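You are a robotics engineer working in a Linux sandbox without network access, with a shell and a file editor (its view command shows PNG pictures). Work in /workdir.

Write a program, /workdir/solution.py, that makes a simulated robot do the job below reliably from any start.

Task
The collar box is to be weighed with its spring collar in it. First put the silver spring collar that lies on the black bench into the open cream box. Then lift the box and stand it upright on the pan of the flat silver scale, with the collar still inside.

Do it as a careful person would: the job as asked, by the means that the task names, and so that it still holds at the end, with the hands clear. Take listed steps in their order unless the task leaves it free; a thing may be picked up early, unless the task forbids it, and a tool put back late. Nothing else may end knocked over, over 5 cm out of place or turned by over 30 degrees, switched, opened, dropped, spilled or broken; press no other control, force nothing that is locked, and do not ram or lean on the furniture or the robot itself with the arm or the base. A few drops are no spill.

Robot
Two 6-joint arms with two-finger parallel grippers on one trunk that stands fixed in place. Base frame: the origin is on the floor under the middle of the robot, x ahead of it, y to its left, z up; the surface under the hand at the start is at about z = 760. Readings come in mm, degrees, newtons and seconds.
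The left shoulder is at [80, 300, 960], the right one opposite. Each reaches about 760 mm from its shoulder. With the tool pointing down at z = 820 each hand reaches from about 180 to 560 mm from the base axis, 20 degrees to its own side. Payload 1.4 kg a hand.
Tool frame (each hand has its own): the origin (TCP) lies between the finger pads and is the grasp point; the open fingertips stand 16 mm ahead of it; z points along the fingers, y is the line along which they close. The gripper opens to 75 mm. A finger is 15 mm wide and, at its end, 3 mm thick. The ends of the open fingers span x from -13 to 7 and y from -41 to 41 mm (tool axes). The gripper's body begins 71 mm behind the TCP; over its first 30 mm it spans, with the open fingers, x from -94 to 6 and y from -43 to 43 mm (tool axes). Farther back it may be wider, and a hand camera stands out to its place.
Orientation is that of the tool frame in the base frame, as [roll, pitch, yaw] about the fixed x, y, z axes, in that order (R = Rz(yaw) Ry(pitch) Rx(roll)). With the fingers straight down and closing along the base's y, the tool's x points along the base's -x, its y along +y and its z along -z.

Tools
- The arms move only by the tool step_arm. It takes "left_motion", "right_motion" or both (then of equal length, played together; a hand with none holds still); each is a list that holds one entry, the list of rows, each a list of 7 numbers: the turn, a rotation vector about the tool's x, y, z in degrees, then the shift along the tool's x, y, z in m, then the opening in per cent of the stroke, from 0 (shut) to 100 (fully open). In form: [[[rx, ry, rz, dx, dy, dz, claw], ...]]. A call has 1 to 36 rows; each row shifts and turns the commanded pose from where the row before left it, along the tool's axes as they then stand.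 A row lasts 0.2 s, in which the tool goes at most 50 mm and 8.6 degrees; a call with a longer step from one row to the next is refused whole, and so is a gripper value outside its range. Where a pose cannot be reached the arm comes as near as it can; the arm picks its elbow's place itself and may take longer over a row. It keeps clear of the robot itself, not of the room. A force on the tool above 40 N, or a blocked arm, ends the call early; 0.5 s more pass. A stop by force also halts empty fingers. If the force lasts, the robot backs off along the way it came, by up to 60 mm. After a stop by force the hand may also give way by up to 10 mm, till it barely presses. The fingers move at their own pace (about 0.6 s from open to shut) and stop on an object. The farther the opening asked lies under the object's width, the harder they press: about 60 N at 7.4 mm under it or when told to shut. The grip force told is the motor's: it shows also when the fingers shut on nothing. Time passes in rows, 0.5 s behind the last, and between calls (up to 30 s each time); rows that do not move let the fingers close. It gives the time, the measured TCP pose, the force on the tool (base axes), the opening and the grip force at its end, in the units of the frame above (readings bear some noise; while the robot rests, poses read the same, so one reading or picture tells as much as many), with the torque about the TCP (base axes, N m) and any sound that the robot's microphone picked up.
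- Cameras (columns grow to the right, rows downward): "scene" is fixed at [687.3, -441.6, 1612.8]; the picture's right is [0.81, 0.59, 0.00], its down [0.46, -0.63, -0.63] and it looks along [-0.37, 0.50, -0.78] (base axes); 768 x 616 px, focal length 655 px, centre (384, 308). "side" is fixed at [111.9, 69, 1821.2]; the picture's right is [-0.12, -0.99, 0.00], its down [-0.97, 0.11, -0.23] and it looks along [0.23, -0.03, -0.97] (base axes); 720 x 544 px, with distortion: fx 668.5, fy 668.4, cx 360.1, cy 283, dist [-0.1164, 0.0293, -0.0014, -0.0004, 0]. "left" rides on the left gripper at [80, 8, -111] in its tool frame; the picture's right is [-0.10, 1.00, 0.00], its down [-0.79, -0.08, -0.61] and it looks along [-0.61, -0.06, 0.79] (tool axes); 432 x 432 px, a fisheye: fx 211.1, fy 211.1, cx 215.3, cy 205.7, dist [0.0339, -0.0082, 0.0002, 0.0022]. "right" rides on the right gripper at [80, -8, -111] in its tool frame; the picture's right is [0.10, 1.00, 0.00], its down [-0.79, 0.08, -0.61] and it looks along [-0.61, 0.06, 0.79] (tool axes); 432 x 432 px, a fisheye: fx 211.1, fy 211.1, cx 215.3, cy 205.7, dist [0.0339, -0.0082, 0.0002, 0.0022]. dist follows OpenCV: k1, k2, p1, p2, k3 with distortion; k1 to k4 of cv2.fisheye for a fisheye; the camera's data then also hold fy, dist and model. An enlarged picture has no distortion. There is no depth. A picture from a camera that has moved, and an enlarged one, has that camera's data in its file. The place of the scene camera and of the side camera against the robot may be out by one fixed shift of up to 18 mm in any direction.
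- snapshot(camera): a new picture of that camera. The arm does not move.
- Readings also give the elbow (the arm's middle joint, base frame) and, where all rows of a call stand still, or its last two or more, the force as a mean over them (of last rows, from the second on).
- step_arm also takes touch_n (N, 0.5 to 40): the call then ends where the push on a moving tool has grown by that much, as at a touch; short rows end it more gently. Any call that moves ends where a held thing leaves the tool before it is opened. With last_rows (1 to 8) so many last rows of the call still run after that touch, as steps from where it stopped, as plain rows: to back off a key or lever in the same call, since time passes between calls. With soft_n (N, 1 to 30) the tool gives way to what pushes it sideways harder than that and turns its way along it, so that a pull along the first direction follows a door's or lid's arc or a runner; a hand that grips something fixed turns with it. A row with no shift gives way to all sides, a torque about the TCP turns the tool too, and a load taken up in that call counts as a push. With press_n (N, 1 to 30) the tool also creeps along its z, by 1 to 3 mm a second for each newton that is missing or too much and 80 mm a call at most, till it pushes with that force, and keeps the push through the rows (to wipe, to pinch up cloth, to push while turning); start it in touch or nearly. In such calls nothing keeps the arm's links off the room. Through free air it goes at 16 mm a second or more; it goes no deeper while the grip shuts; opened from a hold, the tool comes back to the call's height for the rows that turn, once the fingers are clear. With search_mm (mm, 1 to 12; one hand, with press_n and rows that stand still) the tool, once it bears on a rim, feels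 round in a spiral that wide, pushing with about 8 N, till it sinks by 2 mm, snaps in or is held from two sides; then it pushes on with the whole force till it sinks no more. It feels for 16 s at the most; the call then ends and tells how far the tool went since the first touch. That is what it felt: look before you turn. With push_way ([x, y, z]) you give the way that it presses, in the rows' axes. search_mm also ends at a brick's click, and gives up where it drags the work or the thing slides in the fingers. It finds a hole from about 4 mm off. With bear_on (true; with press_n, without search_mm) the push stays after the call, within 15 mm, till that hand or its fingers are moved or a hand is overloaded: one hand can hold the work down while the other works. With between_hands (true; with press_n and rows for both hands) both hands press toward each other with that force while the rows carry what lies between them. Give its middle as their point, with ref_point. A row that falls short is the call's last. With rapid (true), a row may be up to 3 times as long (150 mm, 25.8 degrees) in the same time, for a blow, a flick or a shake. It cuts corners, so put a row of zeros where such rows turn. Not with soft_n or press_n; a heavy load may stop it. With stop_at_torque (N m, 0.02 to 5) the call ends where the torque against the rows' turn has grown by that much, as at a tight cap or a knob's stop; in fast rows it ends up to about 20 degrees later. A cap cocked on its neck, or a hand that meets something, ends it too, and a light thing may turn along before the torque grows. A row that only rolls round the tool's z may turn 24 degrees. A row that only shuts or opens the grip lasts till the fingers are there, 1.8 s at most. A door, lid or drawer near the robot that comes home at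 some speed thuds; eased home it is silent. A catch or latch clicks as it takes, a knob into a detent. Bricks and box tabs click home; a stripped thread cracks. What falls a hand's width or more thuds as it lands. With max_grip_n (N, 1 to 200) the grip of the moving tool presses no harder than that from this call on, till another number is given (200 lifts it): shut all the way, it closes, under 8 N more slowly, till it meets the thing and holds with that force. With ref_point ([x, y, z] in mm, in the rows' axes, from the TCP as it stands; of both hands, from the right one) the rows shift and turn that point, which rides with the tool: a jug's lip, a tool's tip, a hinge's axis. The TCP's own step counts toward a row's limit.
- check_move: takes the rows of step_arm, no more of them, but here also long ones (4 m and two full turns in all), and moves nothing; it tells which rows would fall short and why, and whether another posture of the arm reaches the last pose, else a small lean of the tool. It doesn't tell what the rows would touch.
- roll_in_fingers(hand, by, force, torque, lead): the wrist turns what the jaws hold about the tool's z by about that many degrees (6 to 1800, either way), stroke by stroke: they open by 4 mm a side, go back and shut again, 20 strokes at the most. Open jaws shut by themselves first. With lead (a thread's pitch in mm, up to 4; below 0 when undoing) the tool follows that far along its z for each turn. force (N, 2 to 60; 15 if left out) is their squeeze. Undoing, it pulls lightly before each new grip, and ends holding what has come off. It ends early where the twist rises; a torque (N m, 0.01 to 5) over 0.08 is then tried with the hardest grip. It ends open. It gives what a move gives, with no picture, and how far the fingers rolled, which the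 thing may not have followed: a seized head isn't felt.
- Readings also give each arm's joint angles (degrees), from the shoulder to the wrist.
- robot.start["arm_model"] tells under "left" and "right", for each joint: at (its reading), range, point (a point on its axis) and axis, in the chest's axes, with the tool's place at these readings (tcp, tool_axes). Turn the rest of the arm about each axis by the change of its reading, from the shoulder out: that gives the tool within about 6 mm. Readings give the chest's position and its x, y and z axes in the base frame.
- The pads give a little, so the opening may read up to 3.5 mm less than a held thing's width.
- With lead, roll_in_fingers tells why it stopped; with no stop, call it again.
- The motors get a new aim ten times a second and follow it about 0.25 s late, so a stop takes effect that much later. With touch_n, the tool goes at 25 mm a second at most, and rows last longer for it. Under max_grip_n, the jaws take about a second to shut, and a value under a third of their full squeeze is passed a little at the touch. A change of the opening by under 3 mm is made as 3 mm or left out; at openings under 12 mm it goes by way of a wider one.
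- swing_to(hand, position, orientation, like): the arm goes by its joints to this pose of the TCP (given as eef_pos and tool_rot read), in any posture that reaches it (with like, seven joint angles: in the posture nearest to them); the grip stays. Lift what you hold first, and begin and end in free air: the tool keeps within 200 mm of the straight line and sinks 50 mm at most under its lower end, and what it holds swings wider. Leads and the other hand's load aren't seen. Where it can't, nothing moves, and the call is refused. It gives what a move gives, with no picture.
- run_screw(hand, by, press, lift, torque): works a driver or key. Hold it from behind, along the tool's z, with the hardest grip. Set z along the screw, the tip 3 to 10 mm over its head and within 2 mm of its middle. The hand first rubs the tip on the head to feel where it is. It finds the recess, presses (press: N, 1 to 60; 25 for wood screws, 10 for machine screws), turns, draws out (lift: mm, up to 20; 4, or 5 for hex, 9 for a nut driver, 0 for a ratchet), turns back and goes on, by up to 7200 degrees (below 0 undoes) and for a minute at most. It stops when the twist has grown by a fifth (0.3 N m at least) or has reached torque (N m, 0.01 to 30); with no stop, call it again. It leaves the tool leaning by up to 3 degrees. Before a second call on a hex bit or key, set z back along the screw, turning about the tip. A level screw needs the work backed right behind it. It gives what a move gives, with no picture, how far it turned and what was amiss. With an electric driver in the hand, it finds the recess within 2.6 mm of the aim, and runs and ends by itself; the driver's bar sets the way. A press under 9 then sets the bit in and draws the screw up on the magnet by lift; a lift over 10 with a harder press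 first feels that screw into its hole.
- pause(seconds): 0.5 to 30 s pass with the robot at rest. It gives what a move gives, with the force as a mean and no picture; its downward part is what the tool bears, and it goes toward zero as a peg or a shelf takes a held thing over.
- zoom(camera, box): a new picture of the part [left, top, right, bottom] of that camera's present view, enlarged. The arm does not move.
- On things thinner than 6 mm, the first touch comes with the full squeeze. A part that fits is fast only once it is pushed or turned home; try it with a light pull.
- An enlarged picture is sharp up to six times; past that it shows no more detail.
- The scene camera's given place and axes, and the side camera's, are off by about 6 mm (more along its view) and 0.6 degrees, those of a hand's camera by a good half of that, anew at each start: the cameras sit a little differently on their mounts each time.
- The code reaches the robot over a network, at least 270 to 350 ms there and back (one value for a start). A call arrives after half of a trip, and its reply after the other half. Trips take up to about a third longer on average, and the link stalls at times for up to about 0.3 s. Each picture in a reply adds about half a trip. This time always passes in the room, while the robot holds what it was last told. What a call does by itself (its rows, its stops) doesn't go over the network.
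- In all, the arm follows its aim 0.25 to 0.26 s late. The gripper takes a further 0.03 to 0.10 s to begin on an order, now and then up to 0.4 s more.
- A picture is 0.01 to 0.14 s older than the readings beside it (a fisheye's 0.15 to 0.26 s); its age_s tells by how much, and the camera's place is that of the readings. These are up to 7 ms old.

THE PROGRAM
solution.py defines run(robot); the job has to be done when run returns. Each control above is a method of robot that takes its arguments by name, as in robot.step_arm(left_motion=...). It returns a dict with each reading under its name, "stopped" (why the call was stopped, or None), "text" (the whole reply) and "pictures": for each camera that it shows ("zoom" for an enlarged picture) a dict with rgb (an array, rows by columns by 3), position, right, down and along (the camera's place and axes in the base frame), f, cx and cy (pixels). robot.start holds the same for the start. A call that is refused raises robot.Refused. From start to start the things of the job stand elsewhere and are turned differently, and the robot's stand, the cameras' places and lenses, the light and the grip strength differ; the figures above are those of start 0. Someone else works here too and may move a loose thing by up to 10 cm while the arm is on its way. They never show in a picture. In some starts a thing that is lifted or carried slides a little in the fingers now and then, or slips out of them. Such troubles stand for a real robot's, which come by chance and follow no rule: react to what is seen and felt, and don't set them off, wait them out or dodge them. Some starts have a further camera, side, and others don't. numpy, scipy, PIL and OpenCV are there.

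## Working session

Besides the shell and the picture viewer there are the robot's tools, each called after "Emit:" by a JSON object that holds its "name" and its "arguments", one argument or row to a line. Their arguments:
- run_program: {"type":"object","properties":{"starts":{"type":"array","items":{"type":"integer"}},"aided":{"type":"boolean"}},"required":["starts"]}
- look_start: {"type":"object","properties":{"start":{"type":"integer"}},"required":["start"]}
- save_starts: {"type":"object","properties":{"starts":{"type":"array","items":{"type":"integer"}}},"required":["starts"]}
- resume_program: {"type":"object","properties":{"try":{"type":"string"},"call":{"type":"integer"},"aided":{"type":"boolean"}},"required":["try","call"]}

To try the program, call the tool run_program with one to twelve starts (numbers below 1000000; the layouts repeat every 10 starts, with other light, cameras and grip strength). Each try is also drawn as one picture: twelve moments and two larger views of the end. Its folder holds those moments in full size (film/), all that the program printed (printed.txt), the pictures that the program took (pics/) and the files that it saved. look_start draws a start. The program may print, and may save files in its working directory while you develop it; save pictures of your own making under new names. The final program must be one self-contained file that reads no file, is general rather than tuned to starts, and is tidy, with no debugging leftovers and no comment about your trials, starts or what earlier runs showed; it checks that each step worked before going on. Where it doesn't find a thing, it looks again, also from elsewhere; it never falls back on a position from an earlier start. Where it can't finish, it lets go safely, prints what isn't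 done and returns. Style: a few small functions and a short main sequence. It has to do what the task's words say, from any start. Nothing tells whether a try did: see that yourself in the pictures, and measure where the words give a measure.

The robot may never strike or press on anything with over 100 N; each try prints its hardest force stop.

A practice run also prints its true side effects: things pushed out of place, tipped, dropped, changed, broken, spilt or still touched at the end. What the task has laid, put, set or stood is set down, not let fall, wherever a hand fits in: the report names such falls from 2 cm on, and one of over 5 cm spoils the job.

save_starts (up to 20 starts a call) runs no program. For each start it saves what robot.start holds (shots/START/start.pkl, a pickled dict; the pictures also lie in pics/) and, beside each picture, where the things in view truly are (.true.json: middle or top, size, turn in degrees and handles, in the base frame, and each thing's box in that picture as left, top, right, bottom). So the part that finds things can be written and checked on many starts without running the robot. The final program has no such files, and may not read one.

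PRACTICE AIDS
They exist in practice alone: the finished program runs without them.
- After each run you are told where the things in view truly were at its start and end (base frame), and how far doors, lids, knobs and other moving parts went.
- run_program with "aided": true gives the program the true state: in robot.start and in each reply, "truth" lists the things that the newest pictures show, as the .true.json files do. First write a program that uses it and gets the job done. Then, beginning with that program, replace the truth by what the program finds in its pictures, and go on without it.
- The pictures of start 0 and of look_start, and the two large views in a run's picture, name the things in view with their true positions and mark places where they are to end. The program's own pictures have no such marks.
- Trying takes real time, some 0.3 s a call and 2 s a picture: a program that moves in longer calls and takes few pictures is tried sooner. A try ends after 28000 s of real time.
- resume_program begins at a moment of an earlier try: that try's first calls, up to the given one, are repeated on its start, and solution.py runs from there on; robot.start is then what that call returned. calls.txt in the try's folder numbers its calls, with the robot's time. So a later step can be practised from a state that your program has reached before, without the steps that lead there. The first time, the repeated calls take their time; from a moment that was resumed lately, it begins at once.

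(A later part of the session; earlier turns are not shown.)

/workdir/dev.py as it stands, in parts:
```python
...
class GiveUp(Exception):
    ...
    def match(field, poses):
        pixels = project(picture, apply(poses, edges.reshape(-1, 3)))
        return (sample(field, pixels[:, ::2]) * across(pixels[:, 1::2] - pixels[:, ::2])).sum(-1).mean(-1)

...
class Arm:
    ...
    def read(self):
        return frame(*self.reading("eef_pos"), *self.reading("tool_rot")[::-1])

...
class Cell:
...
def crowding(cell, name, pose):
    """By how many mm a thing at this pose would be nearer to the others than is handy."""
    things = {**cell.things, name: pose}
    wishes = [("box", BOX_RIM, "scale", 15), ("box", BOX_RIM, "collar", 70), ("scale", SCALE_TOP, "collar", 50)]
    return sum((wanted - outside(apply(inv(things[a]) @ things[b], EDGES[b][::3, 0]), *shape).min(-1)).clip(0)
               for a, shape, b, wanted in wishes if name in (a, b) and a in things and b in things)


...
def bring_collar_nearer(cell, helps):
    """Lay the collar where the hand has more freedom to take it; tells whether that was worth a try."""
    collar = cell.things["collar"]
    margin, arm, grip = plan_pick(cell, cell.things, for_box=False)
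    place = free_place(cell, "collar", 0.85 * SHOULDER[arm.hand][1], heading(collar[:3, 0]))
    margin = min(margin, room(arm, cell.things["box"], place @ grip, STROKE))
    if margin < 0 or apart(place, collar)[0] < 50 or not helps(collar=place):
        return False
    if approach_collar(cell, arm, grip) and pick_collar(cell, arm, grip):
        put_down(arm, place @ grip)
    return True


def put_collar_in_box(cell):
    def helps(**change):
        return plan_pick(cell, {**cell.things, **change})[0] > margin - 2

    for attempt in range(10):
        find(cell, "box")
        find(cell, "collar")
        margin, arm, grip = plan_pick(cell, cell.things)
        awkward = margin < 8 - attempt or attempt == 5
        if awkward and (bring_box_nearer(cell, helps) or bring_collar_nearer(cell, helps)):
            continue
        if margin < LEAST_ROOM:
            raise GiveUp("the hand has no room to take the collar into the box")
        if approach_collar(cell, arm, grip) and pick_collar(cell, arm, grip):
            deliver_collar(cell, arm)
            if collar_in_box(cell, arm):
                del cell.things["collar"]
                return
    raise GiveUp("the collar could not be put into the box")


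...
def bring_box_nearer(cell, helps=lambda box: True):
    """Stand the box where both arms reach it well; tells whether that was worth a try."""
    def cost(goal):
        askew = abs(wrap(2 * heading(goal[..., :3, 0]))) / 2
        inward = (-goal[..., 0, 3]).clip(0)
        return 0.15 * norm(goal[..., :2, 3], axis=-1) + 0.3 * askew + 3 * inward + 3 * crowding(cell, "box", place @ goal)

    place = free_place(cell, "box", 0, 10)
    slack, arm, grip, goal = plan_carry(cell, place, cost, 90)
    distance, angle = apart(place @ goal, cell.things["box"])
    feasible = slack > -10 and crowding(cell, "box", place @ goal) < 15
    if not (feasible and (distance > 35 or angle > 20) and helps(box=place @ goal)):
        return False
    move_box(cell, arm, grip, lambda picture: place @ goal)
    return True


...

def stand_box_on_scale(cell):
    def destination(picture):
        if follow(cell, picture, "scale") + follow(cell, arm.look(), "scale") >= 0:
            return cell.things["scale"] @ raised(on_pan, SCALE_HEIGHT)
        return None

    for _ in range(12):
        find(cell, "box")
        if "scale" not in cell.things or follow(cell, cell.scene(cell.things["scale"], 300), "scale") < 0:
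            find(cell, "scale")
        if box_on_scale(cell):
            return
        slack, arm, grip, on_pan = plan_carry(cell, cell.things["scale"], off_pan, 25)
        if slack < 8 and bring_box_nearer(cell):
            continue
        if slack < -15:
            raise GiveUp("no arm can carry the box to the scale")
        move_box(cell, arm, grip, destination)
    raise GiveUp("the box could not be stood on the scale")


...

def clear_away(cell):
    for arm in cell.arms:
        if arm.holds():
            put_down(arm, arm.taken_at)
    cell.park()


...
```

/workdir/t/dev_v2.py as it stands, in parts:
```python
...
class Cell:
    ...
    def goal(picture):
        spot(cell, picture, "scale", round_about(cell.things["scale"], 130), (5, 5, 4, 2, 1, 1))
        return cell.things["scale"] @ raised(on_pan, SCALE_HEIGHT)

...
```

View /workdir/runs/014_start135/film.png

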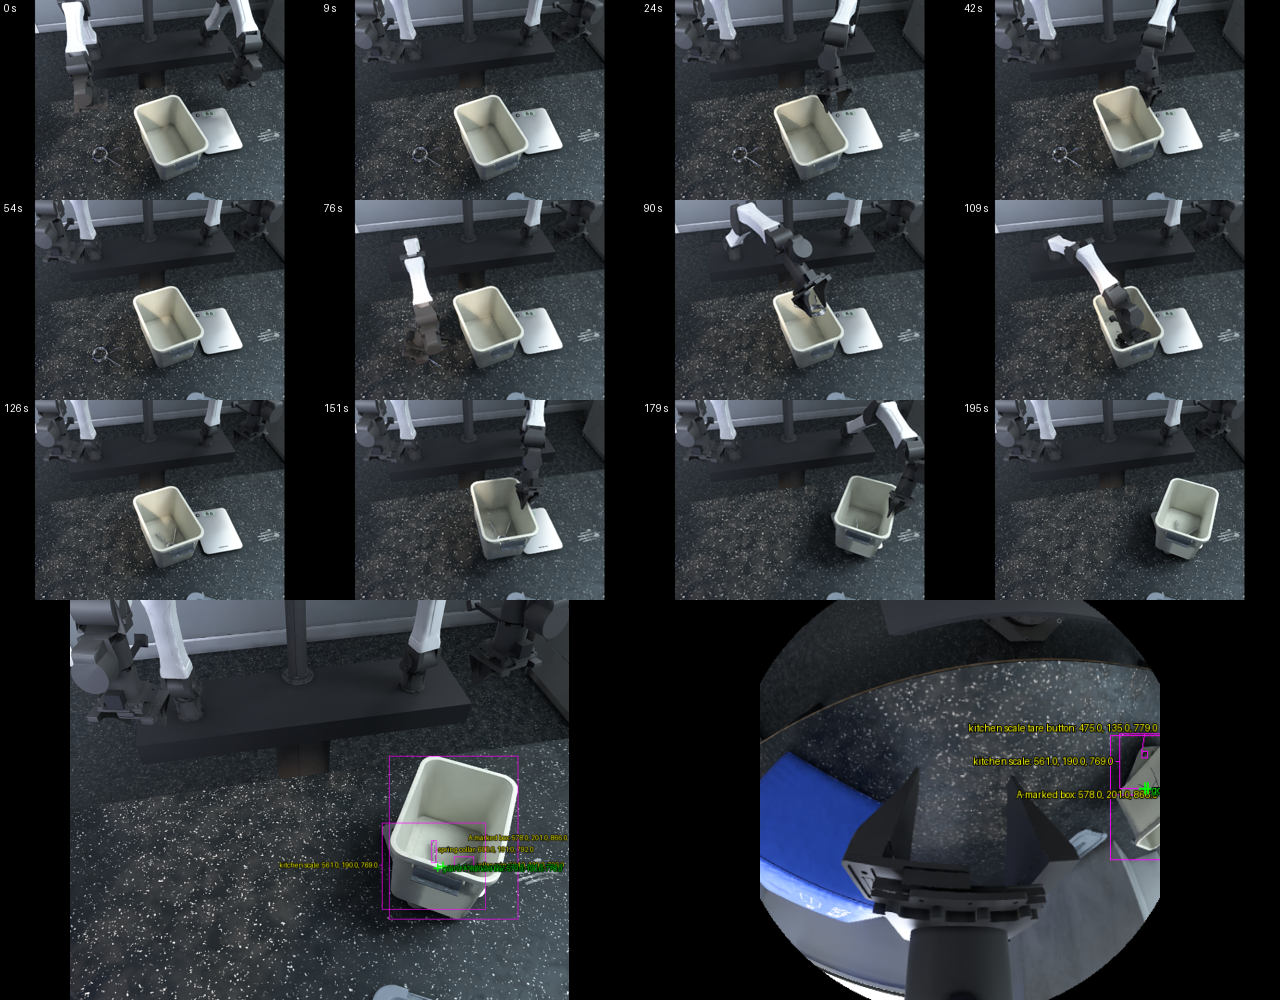

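```bash
cd /workdir; cp dev.py t/dev_v8.py; cat mk.sh; ./mk.sh final; wc solution.py; awk 'length>120{print FILENAME": "FNR": "length": "$0}' solution.py; python3 -m pyflakes solution.py 2>&1 | head; python3 - <<'E'
import ast,re
s=open('/workdir/solution.py').read(); t=ast.parse(s)
names=[n.name for n in ast.walk(t) if isinstance(n,(ast.FunctionDef,ast.ClassDef))]+[x.id for n in t.body if isinstance(n,ast.Assign) for tt in n.targets for x in ast.walk(tt) if isinstance(x,ast.Name)]
print([n for n in names if len(re.findall(r'\b'+n+r'\b',s))<2])
print(sorted([(n.end_lineno-n.lineno+1,n.name) for n in ast.walk(t) if isinstance(n,ast.FunctionDef)])[-10:], len(names))
E
grep -n "DBG\|trial\|start " solution.py
```

```text
#!/bin/bash
cd /workdir
if [ "$1" = final ]; then grep -v '#DBG$' dev.py > solution.py; else cat dev.py dbg.py > solution.py; fi
python3 -c "import ast;ast.parse(open('solution.py').read())"
 1080  6420 50521 solution.py
solution.py: 175: 123:     finger = np.array([(9, near, 20), (9, near + 9, 20), (-15, near, 20), (-92, near, -48), (9, near, -60), (9, far, -48)])
solution.py: 314: 121:             fine = [(a - c) / (2 * (a - 2 * b + c) - 1e-9) for a, b, c in (match[i, j - 1:j + 2], match[i - 1:i + 2, j])]
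solution.py: 1009: 122:         return 0.15 * norm(goal[..., :2, 3], axis=-1) + 0.3 * askew + 3 * inward + 3 * crowding(cell, "box", place @ goal)
python3.13: No module named pyflakes
[]
[(16, 'speckle_pairs'), (18, 'plan_pick'), (19, 'put_collar_in_box'), (19, 'stand_box_on_scale'), (21, 'fit'), (22, 'posture'), (23, 'carry_box'), (23, 'plan_carry'), (27, 'register'), (27, 'sweep')] 148
114:    return (start + share * run).reshape(-1, 2, 3)
918:            return np.min([arm.slack(start @ grip) + stretch, arm.slack(halfway @ grip) + stretch / 2,
922:            strain = arm.slack(start @ box_grip(wall, flip, along, lean)).clip(max=15)
```

```bash
cd /workdir; python3 - <<'E'
s=open('dev.py').read()
def rep(a,b):
    global s
    assert s.count(a)==1,a
    s=s.replace(a,b)
rep('''    finger = np.array([(9, near, 20), (9, near + 9, 20), (-15, near, 20), (-92, near, -48), (9, near, -60), (9, far, -48)])
''','''    finger = np.array([(9, near, 20), (9, near + 9, 20), (-15, near, 20),
                       (-92, near, -48), (9, near, -60), (9, far, -48)])
''')
rep('''            fine = [(a - c) / (2 * (a - 2 * b + c) - 1e-9) for a, b, c in (match[i, j - 1:j + 2], match[i - 1:i + 2, j])]
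''','''            cuts = match[i, j - 1:j + 2], match[i - 1:i + 2, j]
            fine = [(a - c) / (2 * (a - 2 * b + c) - 1e-9) for a, b, c in cuts]
''')
rep('''        inward = (-goal[..., 0, 3]).clip(0)
        return 0.15 * norm(goal[..., :2, 3], axis=-1) + 0.3 * askew + 3 * inward + 3 * crowding(cell, "box", place @ goal)
''','''        away, inward = norm(goal[..., :2, 3], axis=-1), (-goal[..., 0, 3]).clip(0)
        return 0.15 * away + 0.3 * askew + 3 * inward + 3 * crowding(cell, "box", place @ goal)
''')
rep('''    """Stand the box where both arms reach it well; tells whether that was worth a try."""
''','''    """Stand the box where both arms reach it well, if that helps; tells whether it was worth a try."""
''')
rep('''    """Lay the collar where the hand has more freedom to take it; tells whether that was worth a try."""
''','''    """Lay the collar where the hand has more freedom to take it, if that helps; tells whether it was worth a try."""
''')
rep('''def put_collar_in_box(cell):
''','''def put_collar_in_box(cell):
    """Pick the collar up and lay it in, until it is seen inside the box."""
''')
rep('''def stand_box_on_scale(cell):
''','''def stand_box_on_scale(cell):
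    """Carry the box to the pan, until it is seen to stand there with the arms parked."""
''')
rep('''def clear_away(cell):
''','''def clear_away(cell):
    """Put back whatever is still held and park the arms."""
''')
open('dev.py','w').write(s)
E
./mk.sh final; awk 'length>120' solution.py; grep -c DBG solution.py; python3 -c "import solution"; cp solution.py t/final_v4.py
```

```text
0
```

Emit:
{"name": "run_program", "arguments": {
  "starts": [200,211,222,233,244,255,266,277,288,299]
}}

```text
start 200: the program ran to its end; ended at 173 s after 96 calls; force stops 0; side effects: none; picture: runs/015_start200/film.png
truly, at the start (base frame, mm): spring collar middle [459.0, -160.0, 771.0], turned 142.0 degrees; A-marked box top [412.0, 56.0, 763.0], turned -176.0 degrees; A-marked box middle [412.0, 56.0, 848.0], turned -176.0 degrees; kitchen scale pan top [364.0, 290.0, 778.0], turned -90.0 degrees; kitchen scale middle [346.0, 290.0, 769.0], turned -90.0 degrees; kitchen scale tare button middle [260.0, 235.0, 779.0], slid to -0.0 (shut 0.0, open 2.0); collar grip middle [482.0, -161.0, 775.0], turned to -0.0 degrees (shut 0.0, open 40.0); A-marked box front latch middle [552.0, 65.0, 911.0], turned to 165.0 degrees (shut 0.0, open 165.0); A-marked box rear latch middle [272.0, 47.0, 911.0], turned to 165.0 degrees (shut 0.0, open 165.0); grey latch tongue middle [562.0, 66.0, 904.0], turned to 0.0 degrees (shut 0.0, open 20.0); grey latch tongue middle [262.0, 46.0, 904.0], turned to 0.0 degrees (shut 0.0, open 20.0)
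truly, at the end (base frame, mm): spring collar middle [367.0, 238.0, 792.0], turned 129.0 degrees; A-marked box top [364.0, 296.0, 781.0], turned 144.0 degrees; A-marked box middle [364.0, 296.0, 866.0], turned 144.0 degrees; kitchen scale pan top [364.0, 290.0, 778.0], turned -90.0 degrees; A-marked box rear latch middle [250.0, 379.0, 929.0], turned to 165.0 degrees (shut 0.0, open 165.0); grey latch tongue middle [242.0, 385.0, 922.0], turned to 0.0 degrees (shut 0.0, open 20.0); A-marked box front latch middle [478.0, 214.0, 929.0], turned to 165.0 degrees (shut 0.0, open 165.0); grey latch tongue middle [486.0, 208.0, 922.0], turned to 0.0 degrees (shut 0.0, open 20.0); kitchen scale middle [346.0, 290.0, 769.0], turned -90.0 degrees; collar grip middle [390.0, 232.0, 796.0], turned to -0.0 degrees (shut 0.0, open 40.0); kitchen scale tare button middle [260.0, 235.0, 779.0], slid to -0.0 (shut 0.0, open 2.0)
truly, parts that move: kitchen scale tare button slides from 0 (shut) to 2 (open) mm: -0 at the start, -0 to -0 on the way, -0 at the end; collar grip turns from 0 (shut) to 40 (open) degrees: -0 at the start, -0 to 3.1 on the way, -0 at the end; A-marked box front latch turns from 0 (shut) to 165 (open) degrees: 165 at the start, 165 to 165 on the way, 165 at the end; A-marked box rear latch turns from 0 (shut) to 165 (open) degrees: 165 at the start, 165 to 165 on the way, 165 at the end; grey latch tongue turns from 0 (shut) to 20 (open) degrees: 0 at the start, 0 to 0 on the way, 0 at the end; grey latch tongue turns from 0 (shut) to 20 (open) degrees: 0 at the start, 0 to 0 on the way, 0 at the end; grey latch tongue turns from 0 (shut) to 20 (open) degrees: 0 at the start, 0 to 0 on the way, 0 at the end; grey latch tongue turns from 0 (shut) to 20 (open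) degrees: 0 at the start, 0 to 0 on the way, 0 at the end

start 211: the program ran to its end; ended at 138 s after 80 calls; force stops 0; side effects: none; picture: runs/015_start211/film.png
truly, at the start (base frame, mm): spring collar middle [652.0, -229.0, 771.0], turned 157.0 degrees; A-marked box middle [568.0, -27.0, 848.0], turned 11.0 degrees; kitchen scale pan top [548.0, 228.0, 778.0], turned -90.0 degrees; kitchen scale tare button middle [444.0, 173.0, 779.0], slid to -0.0 (shut 0.0, open 2.0); kitchen scale middle [530.0, 228.0, 769.0], turned -90.0 degrees; grey latch tongue middle [420.0, -55.0, 904.0], turned to 0.0 degrees (shut 0.0, open 20.0); A-marked box front latch middle [430.0, -53.0, 911.0], turned to 165.0 degrees (shut 0.0, open 165.0); collar grip middle [676.0, -223.0, 775.0], turned to -0.0 degrees (shut 0.0, open 40.0); A-marked box rear latch middle [706.0, -1.0, 911.0], turned to 165.0 degrees (shut 0.0, open 165.0); grey latch tongue middle [716.0, 1.0, 904.0], turned to 0.0 degrees (shut 0.0, open 20.0)
truly, at the end (base frame, mm): spring collar middle [569.0, 206.0, 792.0], turned 151.0 degrees; A-marked box top [549.0, 234.0, 781.0], turned -32.0 degrees; A-marked box middle [549.0, 234.0, 866.0], turned -32.0 degrees; kitchen scale pan top [548.0, 228.0, 778.0], turned -90.0 degrees; kitchen scale tare button middle [444.0, 173.0, 779.0], slid to -0.0 (shut 0.0, open 2.0); kitchen scale middle [530.0, 228.0, 769.0], turned -90.0 degrees; collar grip middle [593.0, 209.0, 796.0], turned to -0.0 degrees (shut 0.0, open 40.0); A-marked box rear latch middle [668.0, 159.0, 929.0], turned to 165.0 degrees (shut 0.0, open 165.0); grey latch tongue middle [676.0, 154.0, 922.0], turned to 0.0 degrees (shut 0.0, open 20.0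)
truly, parts that move: kitchen scale tare button slides from 0 (shut) to 2 (open) mm: -0 at the start, -0 to -0 on the way, -0 at the end; grey latch tongue turns from 0 (shut) to 20 (open) degrees: 0 at the start, 0 to 0 on the way, 0 at the end; A-marked box front latch turns from 0 (shut) to 165 (open) degrees: 165 at the start, 165 to 165 on the way, 165 at the end; collar grip turns from 0 (shut) to 40 (open) degrees: -0 at the start, -0 to 2.5 on the way, -0 at the end; A-marked box rear latch turns from 0 (shut) to 165 (open) degrees: 165 at the start, 165 to 165 on the way, 165 at the end; grey latch tongue turns from 0 (shut) to 20 (open) degrees: 0 at the start, 0 to 0 on the way, 0 at the end; grey latch tongue turns from 0 (shut) to 20 (open) degrees: 0 at the start, 0 to 0 on the way, 0 at the end; grey strap end turns from 0 (shut) to 33 (open) degrees: -0 at the start, -0 to -0 on the way, -0 at the end

start 222: the program ran to its end; ended at 136 s after 78 calls; force stops 0; side effects: none; picture: runs/015_start222/film.png
truly, at the start (base frame, mm): spring collar middle [503.0, -215.0, 771.0], turned 180.0 degrees; A-marked box top [476.0, 19.0, 763.0], turned 180.0 degrees; A-marked box middle [476.0, 19.0, 848.0], turned 180.0 degrees; kitchen scale pan top [548.0, 255.0, 778.0], turned -90.0 degrees; kitchen scale tare button middle [444.0, 200.0, 779.0], slid to -0.0 (shut 0.0, open 2.0); kitchen scale middle [530.0, 255.0, 769.0], turned -90.0 degrees; collar grip middle [523.0, -201.0, 775.0], turned to -0.0 degrees (shut 0.0, open 40.0); A-marked box front latch middle [617.0, 18.0, 911.0], turned to 165.0 degrees (shut 0.0, open 165.0); grey latch tongue middle [626.0, 18.0, 904.0], turned to 0.0 degrees (shut 0.0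, open 20.0)
truly, at the end (base frame, mm): spring collar middle [549.0, 292.0, 792.0], turned -89.0 degrees; A-marked box top [548.0, 254.0, 781.0], turned -88.0 degrees; A-marked box middle [548.0, 254.0, 866.0], turned -88.0 degrees; kitchen scale pan top [548.0, 255.0, 778.0], turned -90.0 degrees; A-marked box front latch middle [544.0, 395.0, 929.0], turned to 165.0 degrees (shut 0.0, open 165.0); grey latch tongue middle [543.0, 405.0, 922.0], turned to 0.0 degrees (shut 0.0, open 20.0); kitchen scale tare button middle [444.0, 200.0, 779.0], slid to -0.0 (shut 0.0, open 2.0); collar grip middle [535.0, 311.0, 796.0], turned to -0.0 degrees (shut 0.0, open 40.0); kitchen scale middle [530.0, 255.0, 769.0], turned -90.0 degrees; A-marked box rear latch middle [552.0, 114.0, 929.0], turned to 165.0 degrees (shut 0.0, open 165.0); grey latch tongue middle [553.0, 104.0, 922.0], turned to 0.0 degrees (shut 0.0, open 20.0)
truly, parts that move: kitchen scale tare button slides from 0 (shut) to 2 (open) mm: -0 at the start, -0 to -0 on the way, -0 at the end; collar grip turns from 0 (shut) to 40 (open) degrees: -0 at the start, -0 to 2.9 on the way, -0 at the end; A-marked box front latch turns from 0 (shut) to 165 (open) degrees: 165 at the start, 165 to 165 on the way, 165 at the end; grey latch tongue turns from 0 (shut) to 20 (open) degrees: 0 at the start, 0 to 0 on the way, 0 at the end; A-marked box rear latch turns from 0 (shut) to 165 (open) degrees: 165 at the start, 165 to 165 on the way, 165 at the end; grey latch tongue turns from 0 (shut) to 20 (open) degrees: 0 at the start, 0 to 0 on the way, 0 at the end; grey latch tongue turns from 0 (shut) to 20 (open) degrees: 0 at the start, 0 to 0 on the way, 0 at the end; grey latch tongue turns from 0 (shut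) to 20 (open) degrees: 0 at the start, 0 to 0 on the way, 0 at the end

start 233: the program ran to its end; ended at 168 s after 96 calls; force stops 0; side effects: none; picture: runs/015_start233/film.png
truly, at the start (base frame, mm): spring collar middle [564.0, -164.0, 771.0], turned -178.0 degrees; A-marked box middle [457.0, 16.0, 848.0], turned 4.0 degrees; kitchen scale pan top [485.0, 240.0, 778.0], turned -90.0 degrees; kitchen scale middle [467.0, 240.0, 769.0], turned -90.0 degrees; kitchen scale tare button middle [381.0, 185.0, 779.0], slid to -0.0 (shut 0.0, open 2.0); collar grip middle [583.0, -150.0, 775.0], turned to -0.0 degrees (shut 0.0, open 40.0); A-marked box rear latch middle [597.0, 26.0, 911.0], turned to 165.0 degrees (shut 0.0, open 165.0); grey latch tongue middle [607.0, 27.0, 904.0], turned to 0.0 degrees (shut 0.0, open 20.0)
truly, at the end (base frame, mm): spring collar middle [518.0, 197.0, 792.0], turned 75.0 degrees; A-marked box top [486.0, 244.0, 781.0], turned -37.0 degrees; A-marked box middle [486.0, 244.0, 866.0], turned -37.0 degrees; kitchen scale pan top [485.0, 240.0, 778.0], turned -90.0 degrees; kitchen scale tare button middle [381.0, 185.0, 779.0], slid to -0.0 (shut 0.0, open 2.0); kitchen scale middle [467.0, 240.0, 769.0], turned -90.0 degrees; A-marked box rear latch middle [599.0, 160.0, 929.0], turned to 165.0 degrees (shut 0.0, open 165.0); collar grip middle [527.0, 174.0, 796.0], turned to -0.0 degrees (shut 0.0, open 40.0); grey latch tongue middle [606.0, 154.0, 922.0], turned to 0.0 degrees (shut 0.0, open 20.0)
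truly, parts that move: kitchen scale tare button slides from 0 (shut) to 2 (open) mm: -0 at the start, -0 to -0 on the way, -0 at the end; collar grip turns from 0 (shut) to 40 (open) degrees: -0 at the start, -0 to 2.2 on the way, -0 at the end; A-marked box rear latch turns from 0 (shut) to 165 (open) degrees: 165 at the start, 165 to 165 on the way, 165 at the end; grey latch tongue turns from 0 (shut) to 20 (open) degrees: 0 at the start, 0 to 0 on the way, 0 at the end; grey strap end turns from 0 (shut) to 33 (open) degrees: -0 at the start, -0 to -0 on the way, -0 at the end; A-marked box lid handle slides from 0 (shut) to 22 (open) mm: -0 at the start, -0 to -0 on the way, -0 at the end; A-marked box front latch turns from 0 (shut) to 165 (open) degrees: 165 at the start, 165 to 165 on the way, 165 at the end; grey latch tongue turns from 0 (shut) to 20 (open) degrees: 0 at the start, 0 to 0 on the way, 0 at the end

start 244: the program ran to its end; ended at 135 s after 77 calls; force stops 0; side effects: none; picture: runs/015_start244/film.png
truly, at the start (base frame, mm): spring collar middle [367.0, -209.0, 771.0], turned -94.0 degrees; A-marked box top [520.0, 93.0, 763.0], turned 0.0 degrees; A-marked box middle [520.0, 93.0, 848.0], turned 0.0 degrees; kitchen scale pan top [498.0, 303.0, 778.0], turned -90.0 degrees; kitchen scale tare button middle [394.0, 248.0, 779.0], slid to -0.0 (shut 0.0, open 2.0); kitchen scale middle [480.0, 303.0, 769.0], turned -90.0 degrees; collar grip middle [354.0, -189.0, 775.0], turned to -0.0 degrees (shut 0.0, open 40.0); A-marked box front latch middle [379.0, 93.0, 911.0], turned to 165.0 degrees (shut 0.0, open 165.0); grey latch tongue middle [370.0, 93.0, 904.0], turned to 0.0 degrees (shut 0.0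, open 20.0); A-marked box rear latch middle [661.0, 93.0, 911.0], turned to 165.0 degrees (shut 0.0, open 165.0); grey latch tongue middle [670.0, 93.0, 904.0], turned to 0.0 degrees (shut 0.0, open 20.0)
truly, at the end (base frame, mm): spring collar middle [521.0, 290.0, 792.0], turned 152.0 degrees; A-marked box top [496.0, 305.0, 781.0], turned -37.0 degrees; A-marked box middle [496.0, 305.0, 866.0], turned -37.0 degrees; kitchen scale pan top [498.0, 303.0, 778.0], turned -90.0 degrees; A-marked box front latch middle [383.0, 389.0, 929.0], turned to 165.0 degrees (shut 0.0, open 165.0); grey latch tongue middle [375.0, 394.0, 922.0], turned to 0.0 degrees (shut 0.0, open 20.0); kitchen scale tare button middle [394.0, 248.0, 779.0], slid to -0.0 (shut 0.0, open 2.0); kitchen scale middle [480.0, 303.0, 769.0], turned -90.0 degrees; collar grip middle [544.0, 293.0, 796.0], turned to -0.0 degrees (shut 0.0, open 40.0); A-marked box rear latch middle [609.0, 221.0, 929.0], turned to 165.0 degrees (shut 0.0, open 165.0); grey latch tongue middle [617.0, 215.0, 922.0], turned to 0.0 degrees (shut 0.0, open 20.0)
truly, parts that move: kitchen scale tare button slides from 0 (shut) to 2 (open) mm: -0 at the start, -0 to -0 on the way, -0 at the end; collar grip turns from 0 (shut) to 40 (open) degrees: -0 at the start, -0 to 2.2 on the way, -0 at the end; A-marked box front latch turns from 0 (shut) to 165 (open) degrees: 165 at the start, 165 to 165 on the way, 165 at the end; grey latch tongue turns from 0 (shut) to 20 (open) degrees: 0 at the start, 0 to 0 on the way, 0 at the end; A-marked box rear latch turns from 0 (shut) to 165 (open) degrees: 165 at the start, 165 to 165 on the way, 165 at the end; grey latch tongue turns from 0 (shut) to 20 (open) degrees: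 0 at the start, 0 to 0 on the way, 0 at the end; grey latch tongue turns from 0 (shut) to 20 (open) degrees: 0 at the start, 0 to 0 on the way, 0 at the end; grey strap end turns from 0 (shut) to 33 (open) degrees: -0 at the start, -0 to -0 on the way, -0 at the end

start 255: the program ran to its end; ended at 186 s after 104 calls; force stops 0; side effects: none; picture: runs/015_start255/film.png
truly, at the start (base frame, mm): spring collar middle [585.0, -275.0, 771.0], turned 73.0 degrees; A-marked box top [612.0, -34.0, 763.0], turned 12.0 degrees; A-marked box middle [612.0, -34.0, 848.0], turned 12.0 degrees; kitchen scale pan top [579.0, 190.0, 778.0], turned -90.0 degrees; kitchen scale tare button middle [475.0, 135.0, 779.0], slid to -0.0 (shut 0.0, open 2.0); collar grip middle [592.0, -298.0, 775.0], turned to -0.0 degrees (shut 0.0, open 40.0); kitchen scale middle [561.0, 190.0, 769.0], turned -90.0 degrees; grey latch tongue middle [465.0, -65.0, 904.0], turned to 0.0 degrees (shut 0.0, open 20.0); A-marked box front latch middle [474.0, -63.0, 911.0], turned to 165.0 degrees (shut 0.0, open 165.0)
truly, at the end (base frame, mm): spring collar middle [587.0, 183.0, 792.0], turned -90.0 degrees; A-marked box top [583.0, 194.0, 781.0], turned 88.0 degrees; A-marked box middle [583.0, 194.0, 866.0], turned 88.0 degrees; kitchen scale pan top [579.0, 190.0, 778.0], turned -90.0 degrees; grey latch tongue middle [590.0, 344.0, 922.0], turned to 0.0 degrees (shut 0.0, open 20.0); kitchen scale tare button middle [475.0, 135.0, 779.0], slid to -0.0 (shut 0.0, open 2.0); collar grip middle [574.0, 202.0, 796.0], turned to -0.0 degrees (shut 0.0, open 40.0); kitchen scale middle [561.0, 190.0, 769.0], turned -90.0 degrees; A-marked box front latch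 middle [577.0, 53.0, 929.0], turned to 165.0 degrees (shut 0.0, open 165.0); grey latch tongue middle [577.0, 44.0, 922.0], turned to 0.0 degrees (shut 0.0, open 20.0)
truly, parts that move: kitchen scale tare button slides from 0 (shut) to 2 (open) mm: -0 at the start, -0 to -0 on the way, -0 at the end; collar grip turns from 0 (shut) to 40 (open) degrees: -0 at the start, -0 to 2.9 on the way, -0 at the end; grey latch tongue turns from 0 (shut) to 20 (open) degrees: 0 at the start, 0 to 0 on the way, 0 at the end; A-marked box front latch turns from 0 (shut) to 165 (open) degrees: 165 at the start, 165 to 165 on the way, 165 at the end; grey latch tongue turns from 0 (shut) to 20 (open) degrees: 0 at the start, 0 to 0 on the way, 0 at the end; A-marked box rear latch turns from 0 (shut) to 165 (open) degrees: 165 at the start, 165 to 165 on the way, 165 at the end; grey latch tongue turns from 0 (shut) to 20 (open) degrees: 0 at the start, 0 to 0 on the way, 0 at the end; grey strap end turns from 0 (shut) to 33 (open) degrees: -0 at the start, -0 to -0 on the way, -0 at the end

start 266: the program ran to its end; ended at 138 s after 78 calls; force stops 0; side effects: none; picture: runs/015_start266/film.png
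truly, at the start (base frame, mm): spring collar middle [344.0, -239.0, 771.0], turned 162.0 degrees; A-marked box top [425.0, -21.0, 763.0], turned -173.0 degrees; A-marked box middle [425.0, -21.0, 848.0], turned -173.0 degrees; kitchen scale pan top [498.0, 223.0, 778.0], turned -90.0 degrees; collar grip middle [367.0, -232.0, 775.0], turned to -0.0 degrees (shut 0.0, open 40.0); kitchen scale middle [480.0, 223.0, 769.0], turned -90.0 degrees; kitchen scale tare button middle [394.0, 168.0, 779.0], slid to -0.0 (shut 0.0, open 2.0); A-marked box front latch middle [565.0, -3.0, 911.0], turned to 165.0 degrees (shut 0.0, open 165.0); grey latch tongue middle [574.0, -2.0, 904.0], turned to 0.0 degrees (shut 0.0, open 20.0)
truly, at the end (base frame, mm): spring collar middle [515.0, 210.0, 792.0], turned 144.0 degrees; A-marked box top [498.0, 230.0, 781.0], turned 143.0 degrees; A-marked box middle [498.0, 230.0, 866.0], turned 143.0 degrees; kitchen scale pan top [498.0, 223.0, 778.0], turned -90.0 degrees; grey latch tongue middle [378.0, 320.0, 922.0], turned to 0.0 degrees (shut 0.0, open 20.0); kitchen scale tare button middle [394.0, 168.0, 779.0], slid to -0.0 (shut 0.0, open 2.0); kitchen scale middle [480.0, 223.0, 769.0], turned -90.0 degrees; collar grip middle [538.0, 209.0, 796.0], turned to -0.0 degrees (shut 0.0, open 40.0); A-marked box front latch middle [611.0, 146.0, 929.0], turned to 165.0 degrees (shut 0.0, open 165.0); grey latch tongue middle [619.0, 140.0, 922.0], turned to 0.0 degrees (shut 0.0, open 20.0)
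truly, parts that move: collar grip turns from 0 (shut) to 40 (open) degrees: -0 at the start, -0 to 2.7 on the way, -0 at the end; kitchen scale tare button slides from 0 (shut) to 2 (open) mm: -0 at the start, -0 to -0 on the way, -0 at the end; A-marked box front latch turns from 0 (shut) to 165 (open) degrees: 165 at the start, 165 to 165 on the way, 165 at the end; grey latch tongue turns from 0 (shut) to 20 (open) degrees: 0 at the start, 0 to 0 on the way, 0 at the end; grey strap end turns from 0 (shut) to 33 (open) degrees: -0 at the start, -0 to -0 on the way, -0 at the end; A-marked box rear latch turns from 0 (shut) to 165 (open) degrees: 165 at the start, 165 to 165 on the way, 165 at the end; grey latch tongue turns from 0 (shut) to 20 (open) degrees: 0 at the start, 0 to 0 on the way, 0 at the end; grey latch tongue turns from 0 (shut) to 20 (open) degrees: 0 at the start, 0 to 0 on the way, 0 at the end

start 277: the program ran to its end; ended at 170 s after 92 calls; force stops 0; side effects: none; picture: runs/015_start277/film.png
truly, at the start (base frame, mm): spring collar middle [625.0, -284.0, 771.0], turned -133.0 degrees; A-marked box top [539.0, 33.0, 763.0], turned -8.0 degrees; A-marked box middle [539.0, 33.0, 848.0], turned -8.0 degrees; kitchen scale pan top [615.0, 290.0, 778.0], turned -90.0 degrees; kitchen scale tare button middle [511.0, 235.0, 779.0], slid to -0.0 (shut 0.0, open 2.0); kitchen scale middle [597.0, 290.0, 769.0], turned -90.0 degrees; grey latch tongue middle [390.0, 53.0, 904.0], turned to 0.0 degrees (shut 0.0, open 20.0); A-marked box front latch middle [400.0, 52.0, 911.0], turned to 165.0 degrees (shut 0.0, open 165.0); collar grip middle [628.0, -260.0, 775.0], turned to -0.0 degrees (shut 0.0, open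 40.0); A-marked box rear latch middle [678.0, 14.0, 911.0], turned to 165.0 degrees (shut 0.0, open 165.0); grey latch tongue middle [688.0, 13.0, 904.0], turned to 0.0 degrees (shut 0.0, open 20.0)
truly, at the end (base frame, mm): spring collar middle [638.0, 264.0, 792.0], turned 160.0 degrees; A-marked box top [615.0, 295.0, 781.0], turned -36.0 degrees; A-marked box middle [615.0, 295.0, 866.0], turned -36.0 degrees; kitchen scale pan top [615.0, 290.0, 778.0], turned -90.0 degrees; kitchen scale tare button middle [511.0, 235.0, 779.0], slid to -0.0 (shut 0.0, open 2.0); kitchen scale middle [597.0, 290.0, 769.0], turned -90.0 degrees
truly, parts that move: kitchen scale tare button slides from 0 (shut) to 2 (open) mm: -0 at the start, -0 to -0 on the way, -0 at the end; grey latch tongue turns from 0 (shut) to 20 (open) degrees: 0 at the start, 0 to 0 on the way, 0 at the end; A-marked box front latch turns from 0 (shut) to 165 (open) degrees: 165 at the start, 165 to 165 on the way, 165 at the end; collar grip turns from 0 (shut) to 40 (open) degrees: -0 at the start, -0 to 2.5 on the way, -0 at the end; A-marked box rear latch turns from 0 (shut) to 165 (open) degrees: 165 at the start, 165 to 165 on the way, 165 at the end; grey latch tongue turns from 0 (shut) to 20 (open) degrees: 0 at the start, 0 to 0 on the way, 0 at the end; grey latch tongue turns from 0 (shut) to 20 (open) degrees: 0 at the start, 0 to 0 on the way, 0 at the end; grey strap end turns from 0 (shut) to 33 (open) degrees: -0 at the start, -0 to -0 on the way, -0 at the end

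start 288: the program ran to its end; ended at 394 s after 232 calls; force stops 0; side effects: scale was pushed out of place; picture: runs/015_start288/film.png
truly, at the start (base frame, mm): spring collar middle [450.0, -442.0, 771.0], turned -127.0 degrees; A-marked box top [422.0, -238.0, 763.0], turned -173.0 degrees; A-marked box middle [422.0, -238.0, 848.0], turned -173.0 degrees; kitchen scale pan top [448.0, -2.0, 778.0], turned -90.0 degrees; kitchen scale middle [430.0, -2.0, 769.0], turned -90.0 degrees; collar grip middle [451.0, -418.0, 775.0], turned to -0.0 degrees (shut 0.0, open 40.0); grey latch tongue middle [273.0, -256.0, 904.0], turned to 0.0 degrees (shut 0.0, open 20.0); A-marked box rear latch middle [282.0, -254.0, 911.0], turned to 165.0 degrees (shut 0.0, open 165.0); kitchen scale tare button middle [344.0, -57.0, 779.0], slid to -0.0 (shut 0.0, open 2.0)
truly, at the end (base frame, mm): spring collar middle [463.0, 205.0, 792.0], turned -98.0 degrees; A-marked box top [481.0, 164.0, 781.0], turned -104.0 degrees; A-marked box middle [481.0, 164.0, 866.0], turned -104.0 degrees; kitchen scale pan top [479.0, 154.0, 778.0], turned -107.0 degrees; A-marked box front latch middle [513.0, 301.0, 929.0], turned to 165.0 degrees (shut 0.0, open 165.0); grey latch tongue middle [516.0, 310.0, 922.0], turned to 0.0 degrees (shut 0.0, open 20.0); collar grip middle [452.0, 226.0, 796.0], turned to -0.0 degrees (shut 0.0, open 40.0); kitchen scale tare button middle [364.0, 132.0, 779.0], slid to -0.0 (shut 0.0, open 2.0); kitchen scale middle [462.0, 159.0, 769.0], turned -107.0 degrees; A-marked box rear latch middle [448.0, 27.0, 929.0], turned to 165.0 degrees (shut 0.0, open 165.0); grey latch tongue middle [445.0, 18.0, 922.0], turned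 to 0.0 degrees (shut 0.0, open 20.0)
truly, parts that move: collar grip turns from 0 (shut) to 40 (open) degrees: -0 at the start, -0 to 3.3 on the way, -0 at the end; grey latch tongue turns from 0 (shut) to 20 (open) degrees: 0 at the start, 0 to 0 on the way, 0 at the end; A-marked box rear latch turns from 0 (shut) to 165 (open) degrees: 165 at the start, 165 to 165 on the way, 165 at the end; kitchen scale tare button slides from 0 (shut) to 2 (open) mm: -0 at the start, -0 to -0 on the way, -0 at the end; grey latch tongue turns from 0 (shut) to 20 (open) degrees: 0 at the start, 0 to 0 on the way, 0 at the end; A-marked box front latch turns from 0 (shut) to 165 (open) degrees: 165 at the start, 165 to 165 on the way, 165 at the end; grey latch tongue turns from 0 (shut) to 20 (open) degrees: 0 at the start, 0 to 0 on the way, 0 at the end; grey latch tongue turns from 0 (shut) to 20 (open) degrees: 0 at the start, 0 to 0 on the way, 0 at the end

start 299: the program ran to its end; ended at 191 s after 111 calls; force stops 0; side effects: none; picture: runs/015_start299/film.png
truly, at the start (base frame, mm): spring collar middle [447.0, -321.0, 771.0], turned -123.0 degrees; A-marked box middle [661.0, -121.0, 848.0], turned 89.0 degrees; kitchen scale pan top [577.0, 190.0, 778.0], turned -90.0 degrees; collar grip middle [446.0, -297.0, 775.0], turned to -0.0 degrees (shut 0.0, open 40.0); kitchen scale tare button middle [473.0, 135.0, 779.0], slid to -0.0 (shut 0.0, open 2.0); kitchen scale middle [559.0, 190.0, 769.0], turned -90.0 degrees; grey latch tongue middle [659.0, -271.0, 904.0], turned to 0.0 degrees (shut 0.0, open 20.0); A-marked box front latch middle [660.0, -262.0, 911.0], turned to 165.0 degrees (shut 0.0, open 165.0); grey latch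 tongue middle [663.0, 29.0, 904.0], turned to 0.0 degrees (shut 0.0, open 20.0); A-marked box rear latch middle [662.0, 20.0, 911.0], turned to 165.0 degrees (shut 0.0, open 165.0)
truly, at the end (base frame, mm): spring collar middle [587.0, 215.0, 792.0], turned -94.0 degrees; A-marked box top [574.0, 190.0, 781.0], turned 91.0 degrees; A-marked box middle [574.0, 190.0, 866.0], turned 91.0 degrees; kitchen scale pan top [577.0, 190.0, 778.0], turned -90.0 degrees; A-marked box rear latch middle [573.0, 331.0, 929.0], turned to 165.0 degrees (shut 0.0, open 165.0); grey latch tongue middle [573.0, 340.0, 922.0], turned to 0.0 degrees (shut 0.0, open 20.0); kitchen scale tare button middle [473.0, 135.0, 779.0], slid to -0.0 (shut 0.0, open 2.0); collar grip middle [575.0, 236.0, 796.0], turned to -0.0 degrees (shut 0.0, open 40.0); kitchen scale middle [559.0, 190.0, 769.0], turned -90.0 degrees; A-marked box front latch middle [575.0, 49.0, 929.0], turned to 165.0 degrees (shut 0.0, open 165.0); grey latch tongue middle [576.0, 40.0, 922.0], turned to 0.0 degrees (shut 0.0, open 20.0)
truly, parts that move: collar grip turns from 0 (shut) to 40 (open) degrees: -0 at the start, -0 to 2.9 on the way, -0 at the end; kitchen scale tare button slides from 0 (shut) to 2 (open) mm: -0 at the start, -0 to -0 on the way, -0 at the end; grey latch tongue turns from 0 (shut) to 20 (open) degrees: 0 at the start, 0 to 0 on the way, 0 at the end; A-marked box front latch turns from 0 (shut) to 165 (open) degrees: 165 at the start, 165 to 165 on the way, 165 at the end; grey latch tongue turns from 0 (shut) to 20 (open) degrees: 0 at the start, 0 to 0 on the way, 0 at the end; A-marked box rear latch turns from 0 (shut) to 165 (open) degrees: 165 at the start, 165 to 165 on the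 way, 165 at the end; grey latch tongue turns from 0 (shut) to 20 (open) degrees: 0 at the start, 0 to 0 on the way, 0 at the end; grey strap end turns from 0 (shut) to 33 (open) degrees: -0 at the start, -0 to -0 on the way, -0 at the end
```

View /workdir/runs/015_start288/film.png

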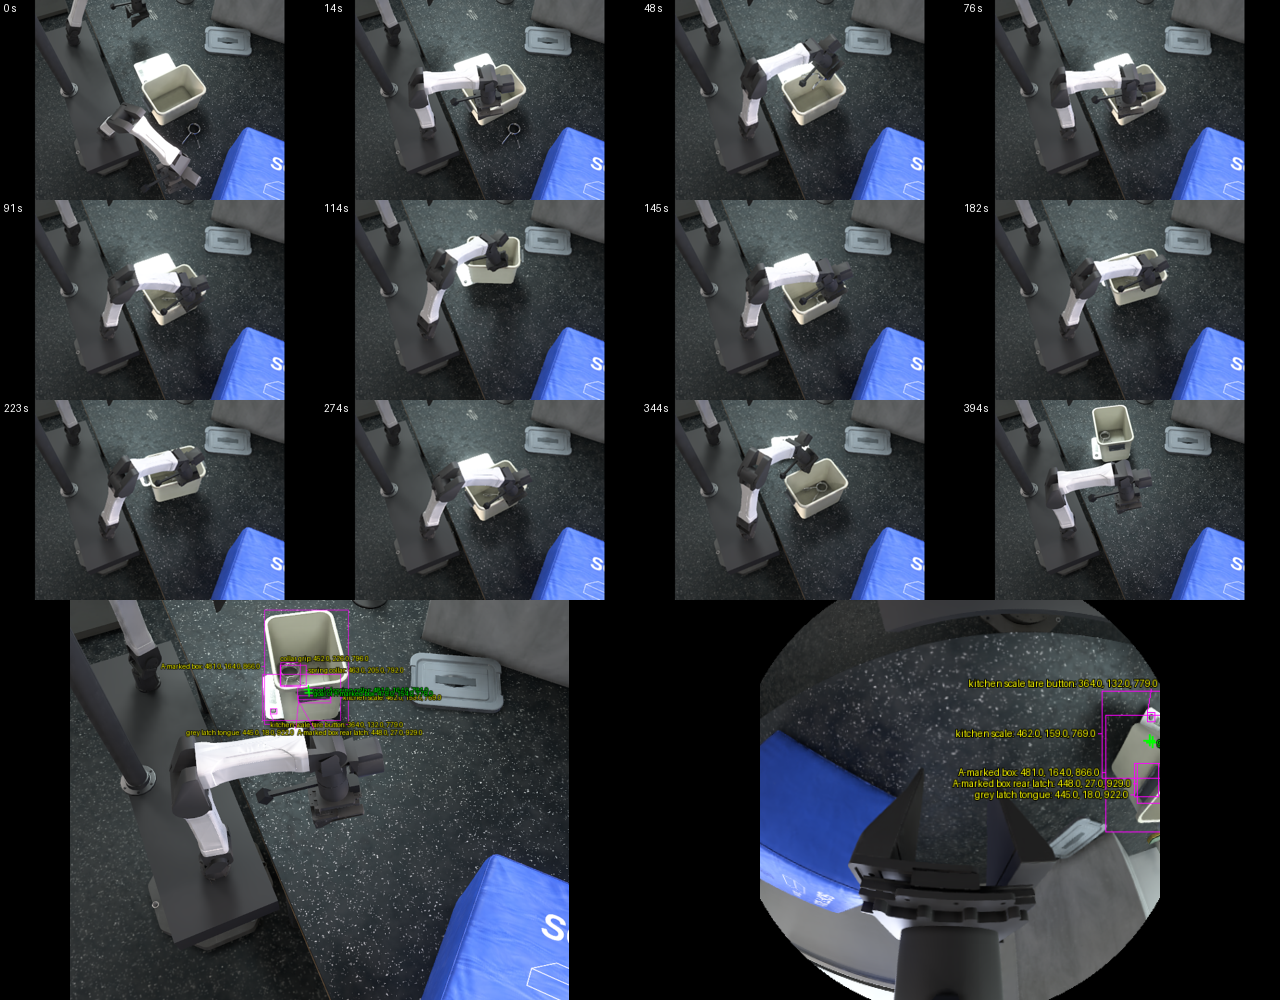

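```bash
cd /workdir; ./mk.sh dev
```

```text
(no output)
```

Emit:
{"name": "run_program", "arguments": {
  "starts": [288],
  "aided": true
}}

```text
start 288: the program ran to its end; ended at 253 s after 146 calls; force stops 1, the hardest at 42 N; side effects: scale was pushed out of place; picture: runs/016_start288/film.png
truly, at the start (base frame, mm): spring collar middle [450.0, -442.0, 771.0], turned -127.0 degrees; A-marked box top [422.0, -238.0, 763.0], turned -173.0 degrees; A-marked box middle [422.0, -238.0, 848.0], turned -173.0 degrees; kitchen scale pan top [448.0, -2.0, 778.0], turned -90.0 degrees; kitchen scale middle [430.0, -2.0, 769.0], turned -90.0 degrees; collar grip middle [451.0, -418.0, 775.0], turned to -0.0 degrees (shut 0.0, open 40.0); grey latch tongue middle [273.0, -256.0, 904.0], turned to 0.0 degrees (shut 0.0, open 20.0); A-marked box rear latch middle [282.0, -254.0, 911.0], turned to 165.0 degrees (shut 0.0, open 165.0); kitchen scale tare button middle [344.0, -57.0, 779.0], slid to -0.0 (shut 0.0, open 2.0)
truly, at the end (base frame, mm): spring collar middle [522.0, 90.0, 792.0], turned 142.0 degrees; A-marked box top [477.0, 92.0, 781.0], turned 133.0 degrees; A-marked box middle [477.0, 92.0, 866.0], turned 133.0 degrees; kitchen scale pan top [462.0, 69.0, 778.0], turned -99.0 degrees; grey latch tongue middle [375.0, 203.0, 922.0], turned to 0.0 degrees (shut 0.0, open 20.0); A-marked box rear latch middle [381.0, 195.0, 929.0], turned to 165.0 degrees (shut 0.0, open 165.0); kitchen scale tare button middle [351.0, 31.0, 779.0], slid to -0.0 (shut 0.0, open 2.0); kitchen scale middle [445.0, 72.0, 769.0], turned -99.0 degrees; collar grip middle [546.0, 89.0, 796.0], turned to -0.0 degrees (shut 0.0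, open 40.0)
truly, parts that move: collar grip turns from 0 (shut) to 40 (open) degrees: -0 at the start, -0 to 4 on the way, -0 at the end; grey latch tongue turns from 0 (shut) to 20 (open) degrees: 0 at the start, 0 to 0 on the way, 0 at the end; A-marked box rear latch turns from 0 (shut) to 165 (open) degrees: 165 at the start, 165 to 165 on the way, 165 at the end; kitchen scale tare button slides from 0 (shut) to 2 (open) mm: -0 at the start, -0 to -0 on the way, -0 at the end; grey latch tongue turns from 0 (shut) to 20 (open) degrees: 0 at the start, 0 to 0 on the way, 0 at the end; A-marked box front latch turns from 0 (shut) to 165 (open) degrees: 165 at the start, 165 to 165 on the way, 165 at the end; grey latch tongue turns from 0 (shut) to 20 (open) degrees: 0 at the start, 0 to 0 on the way, 0 at the end; grey latch tongue turns from 0 (shut) to 20 (open) degrees: 0 at the start, 0 to 0 on the way, 0 at the end
```

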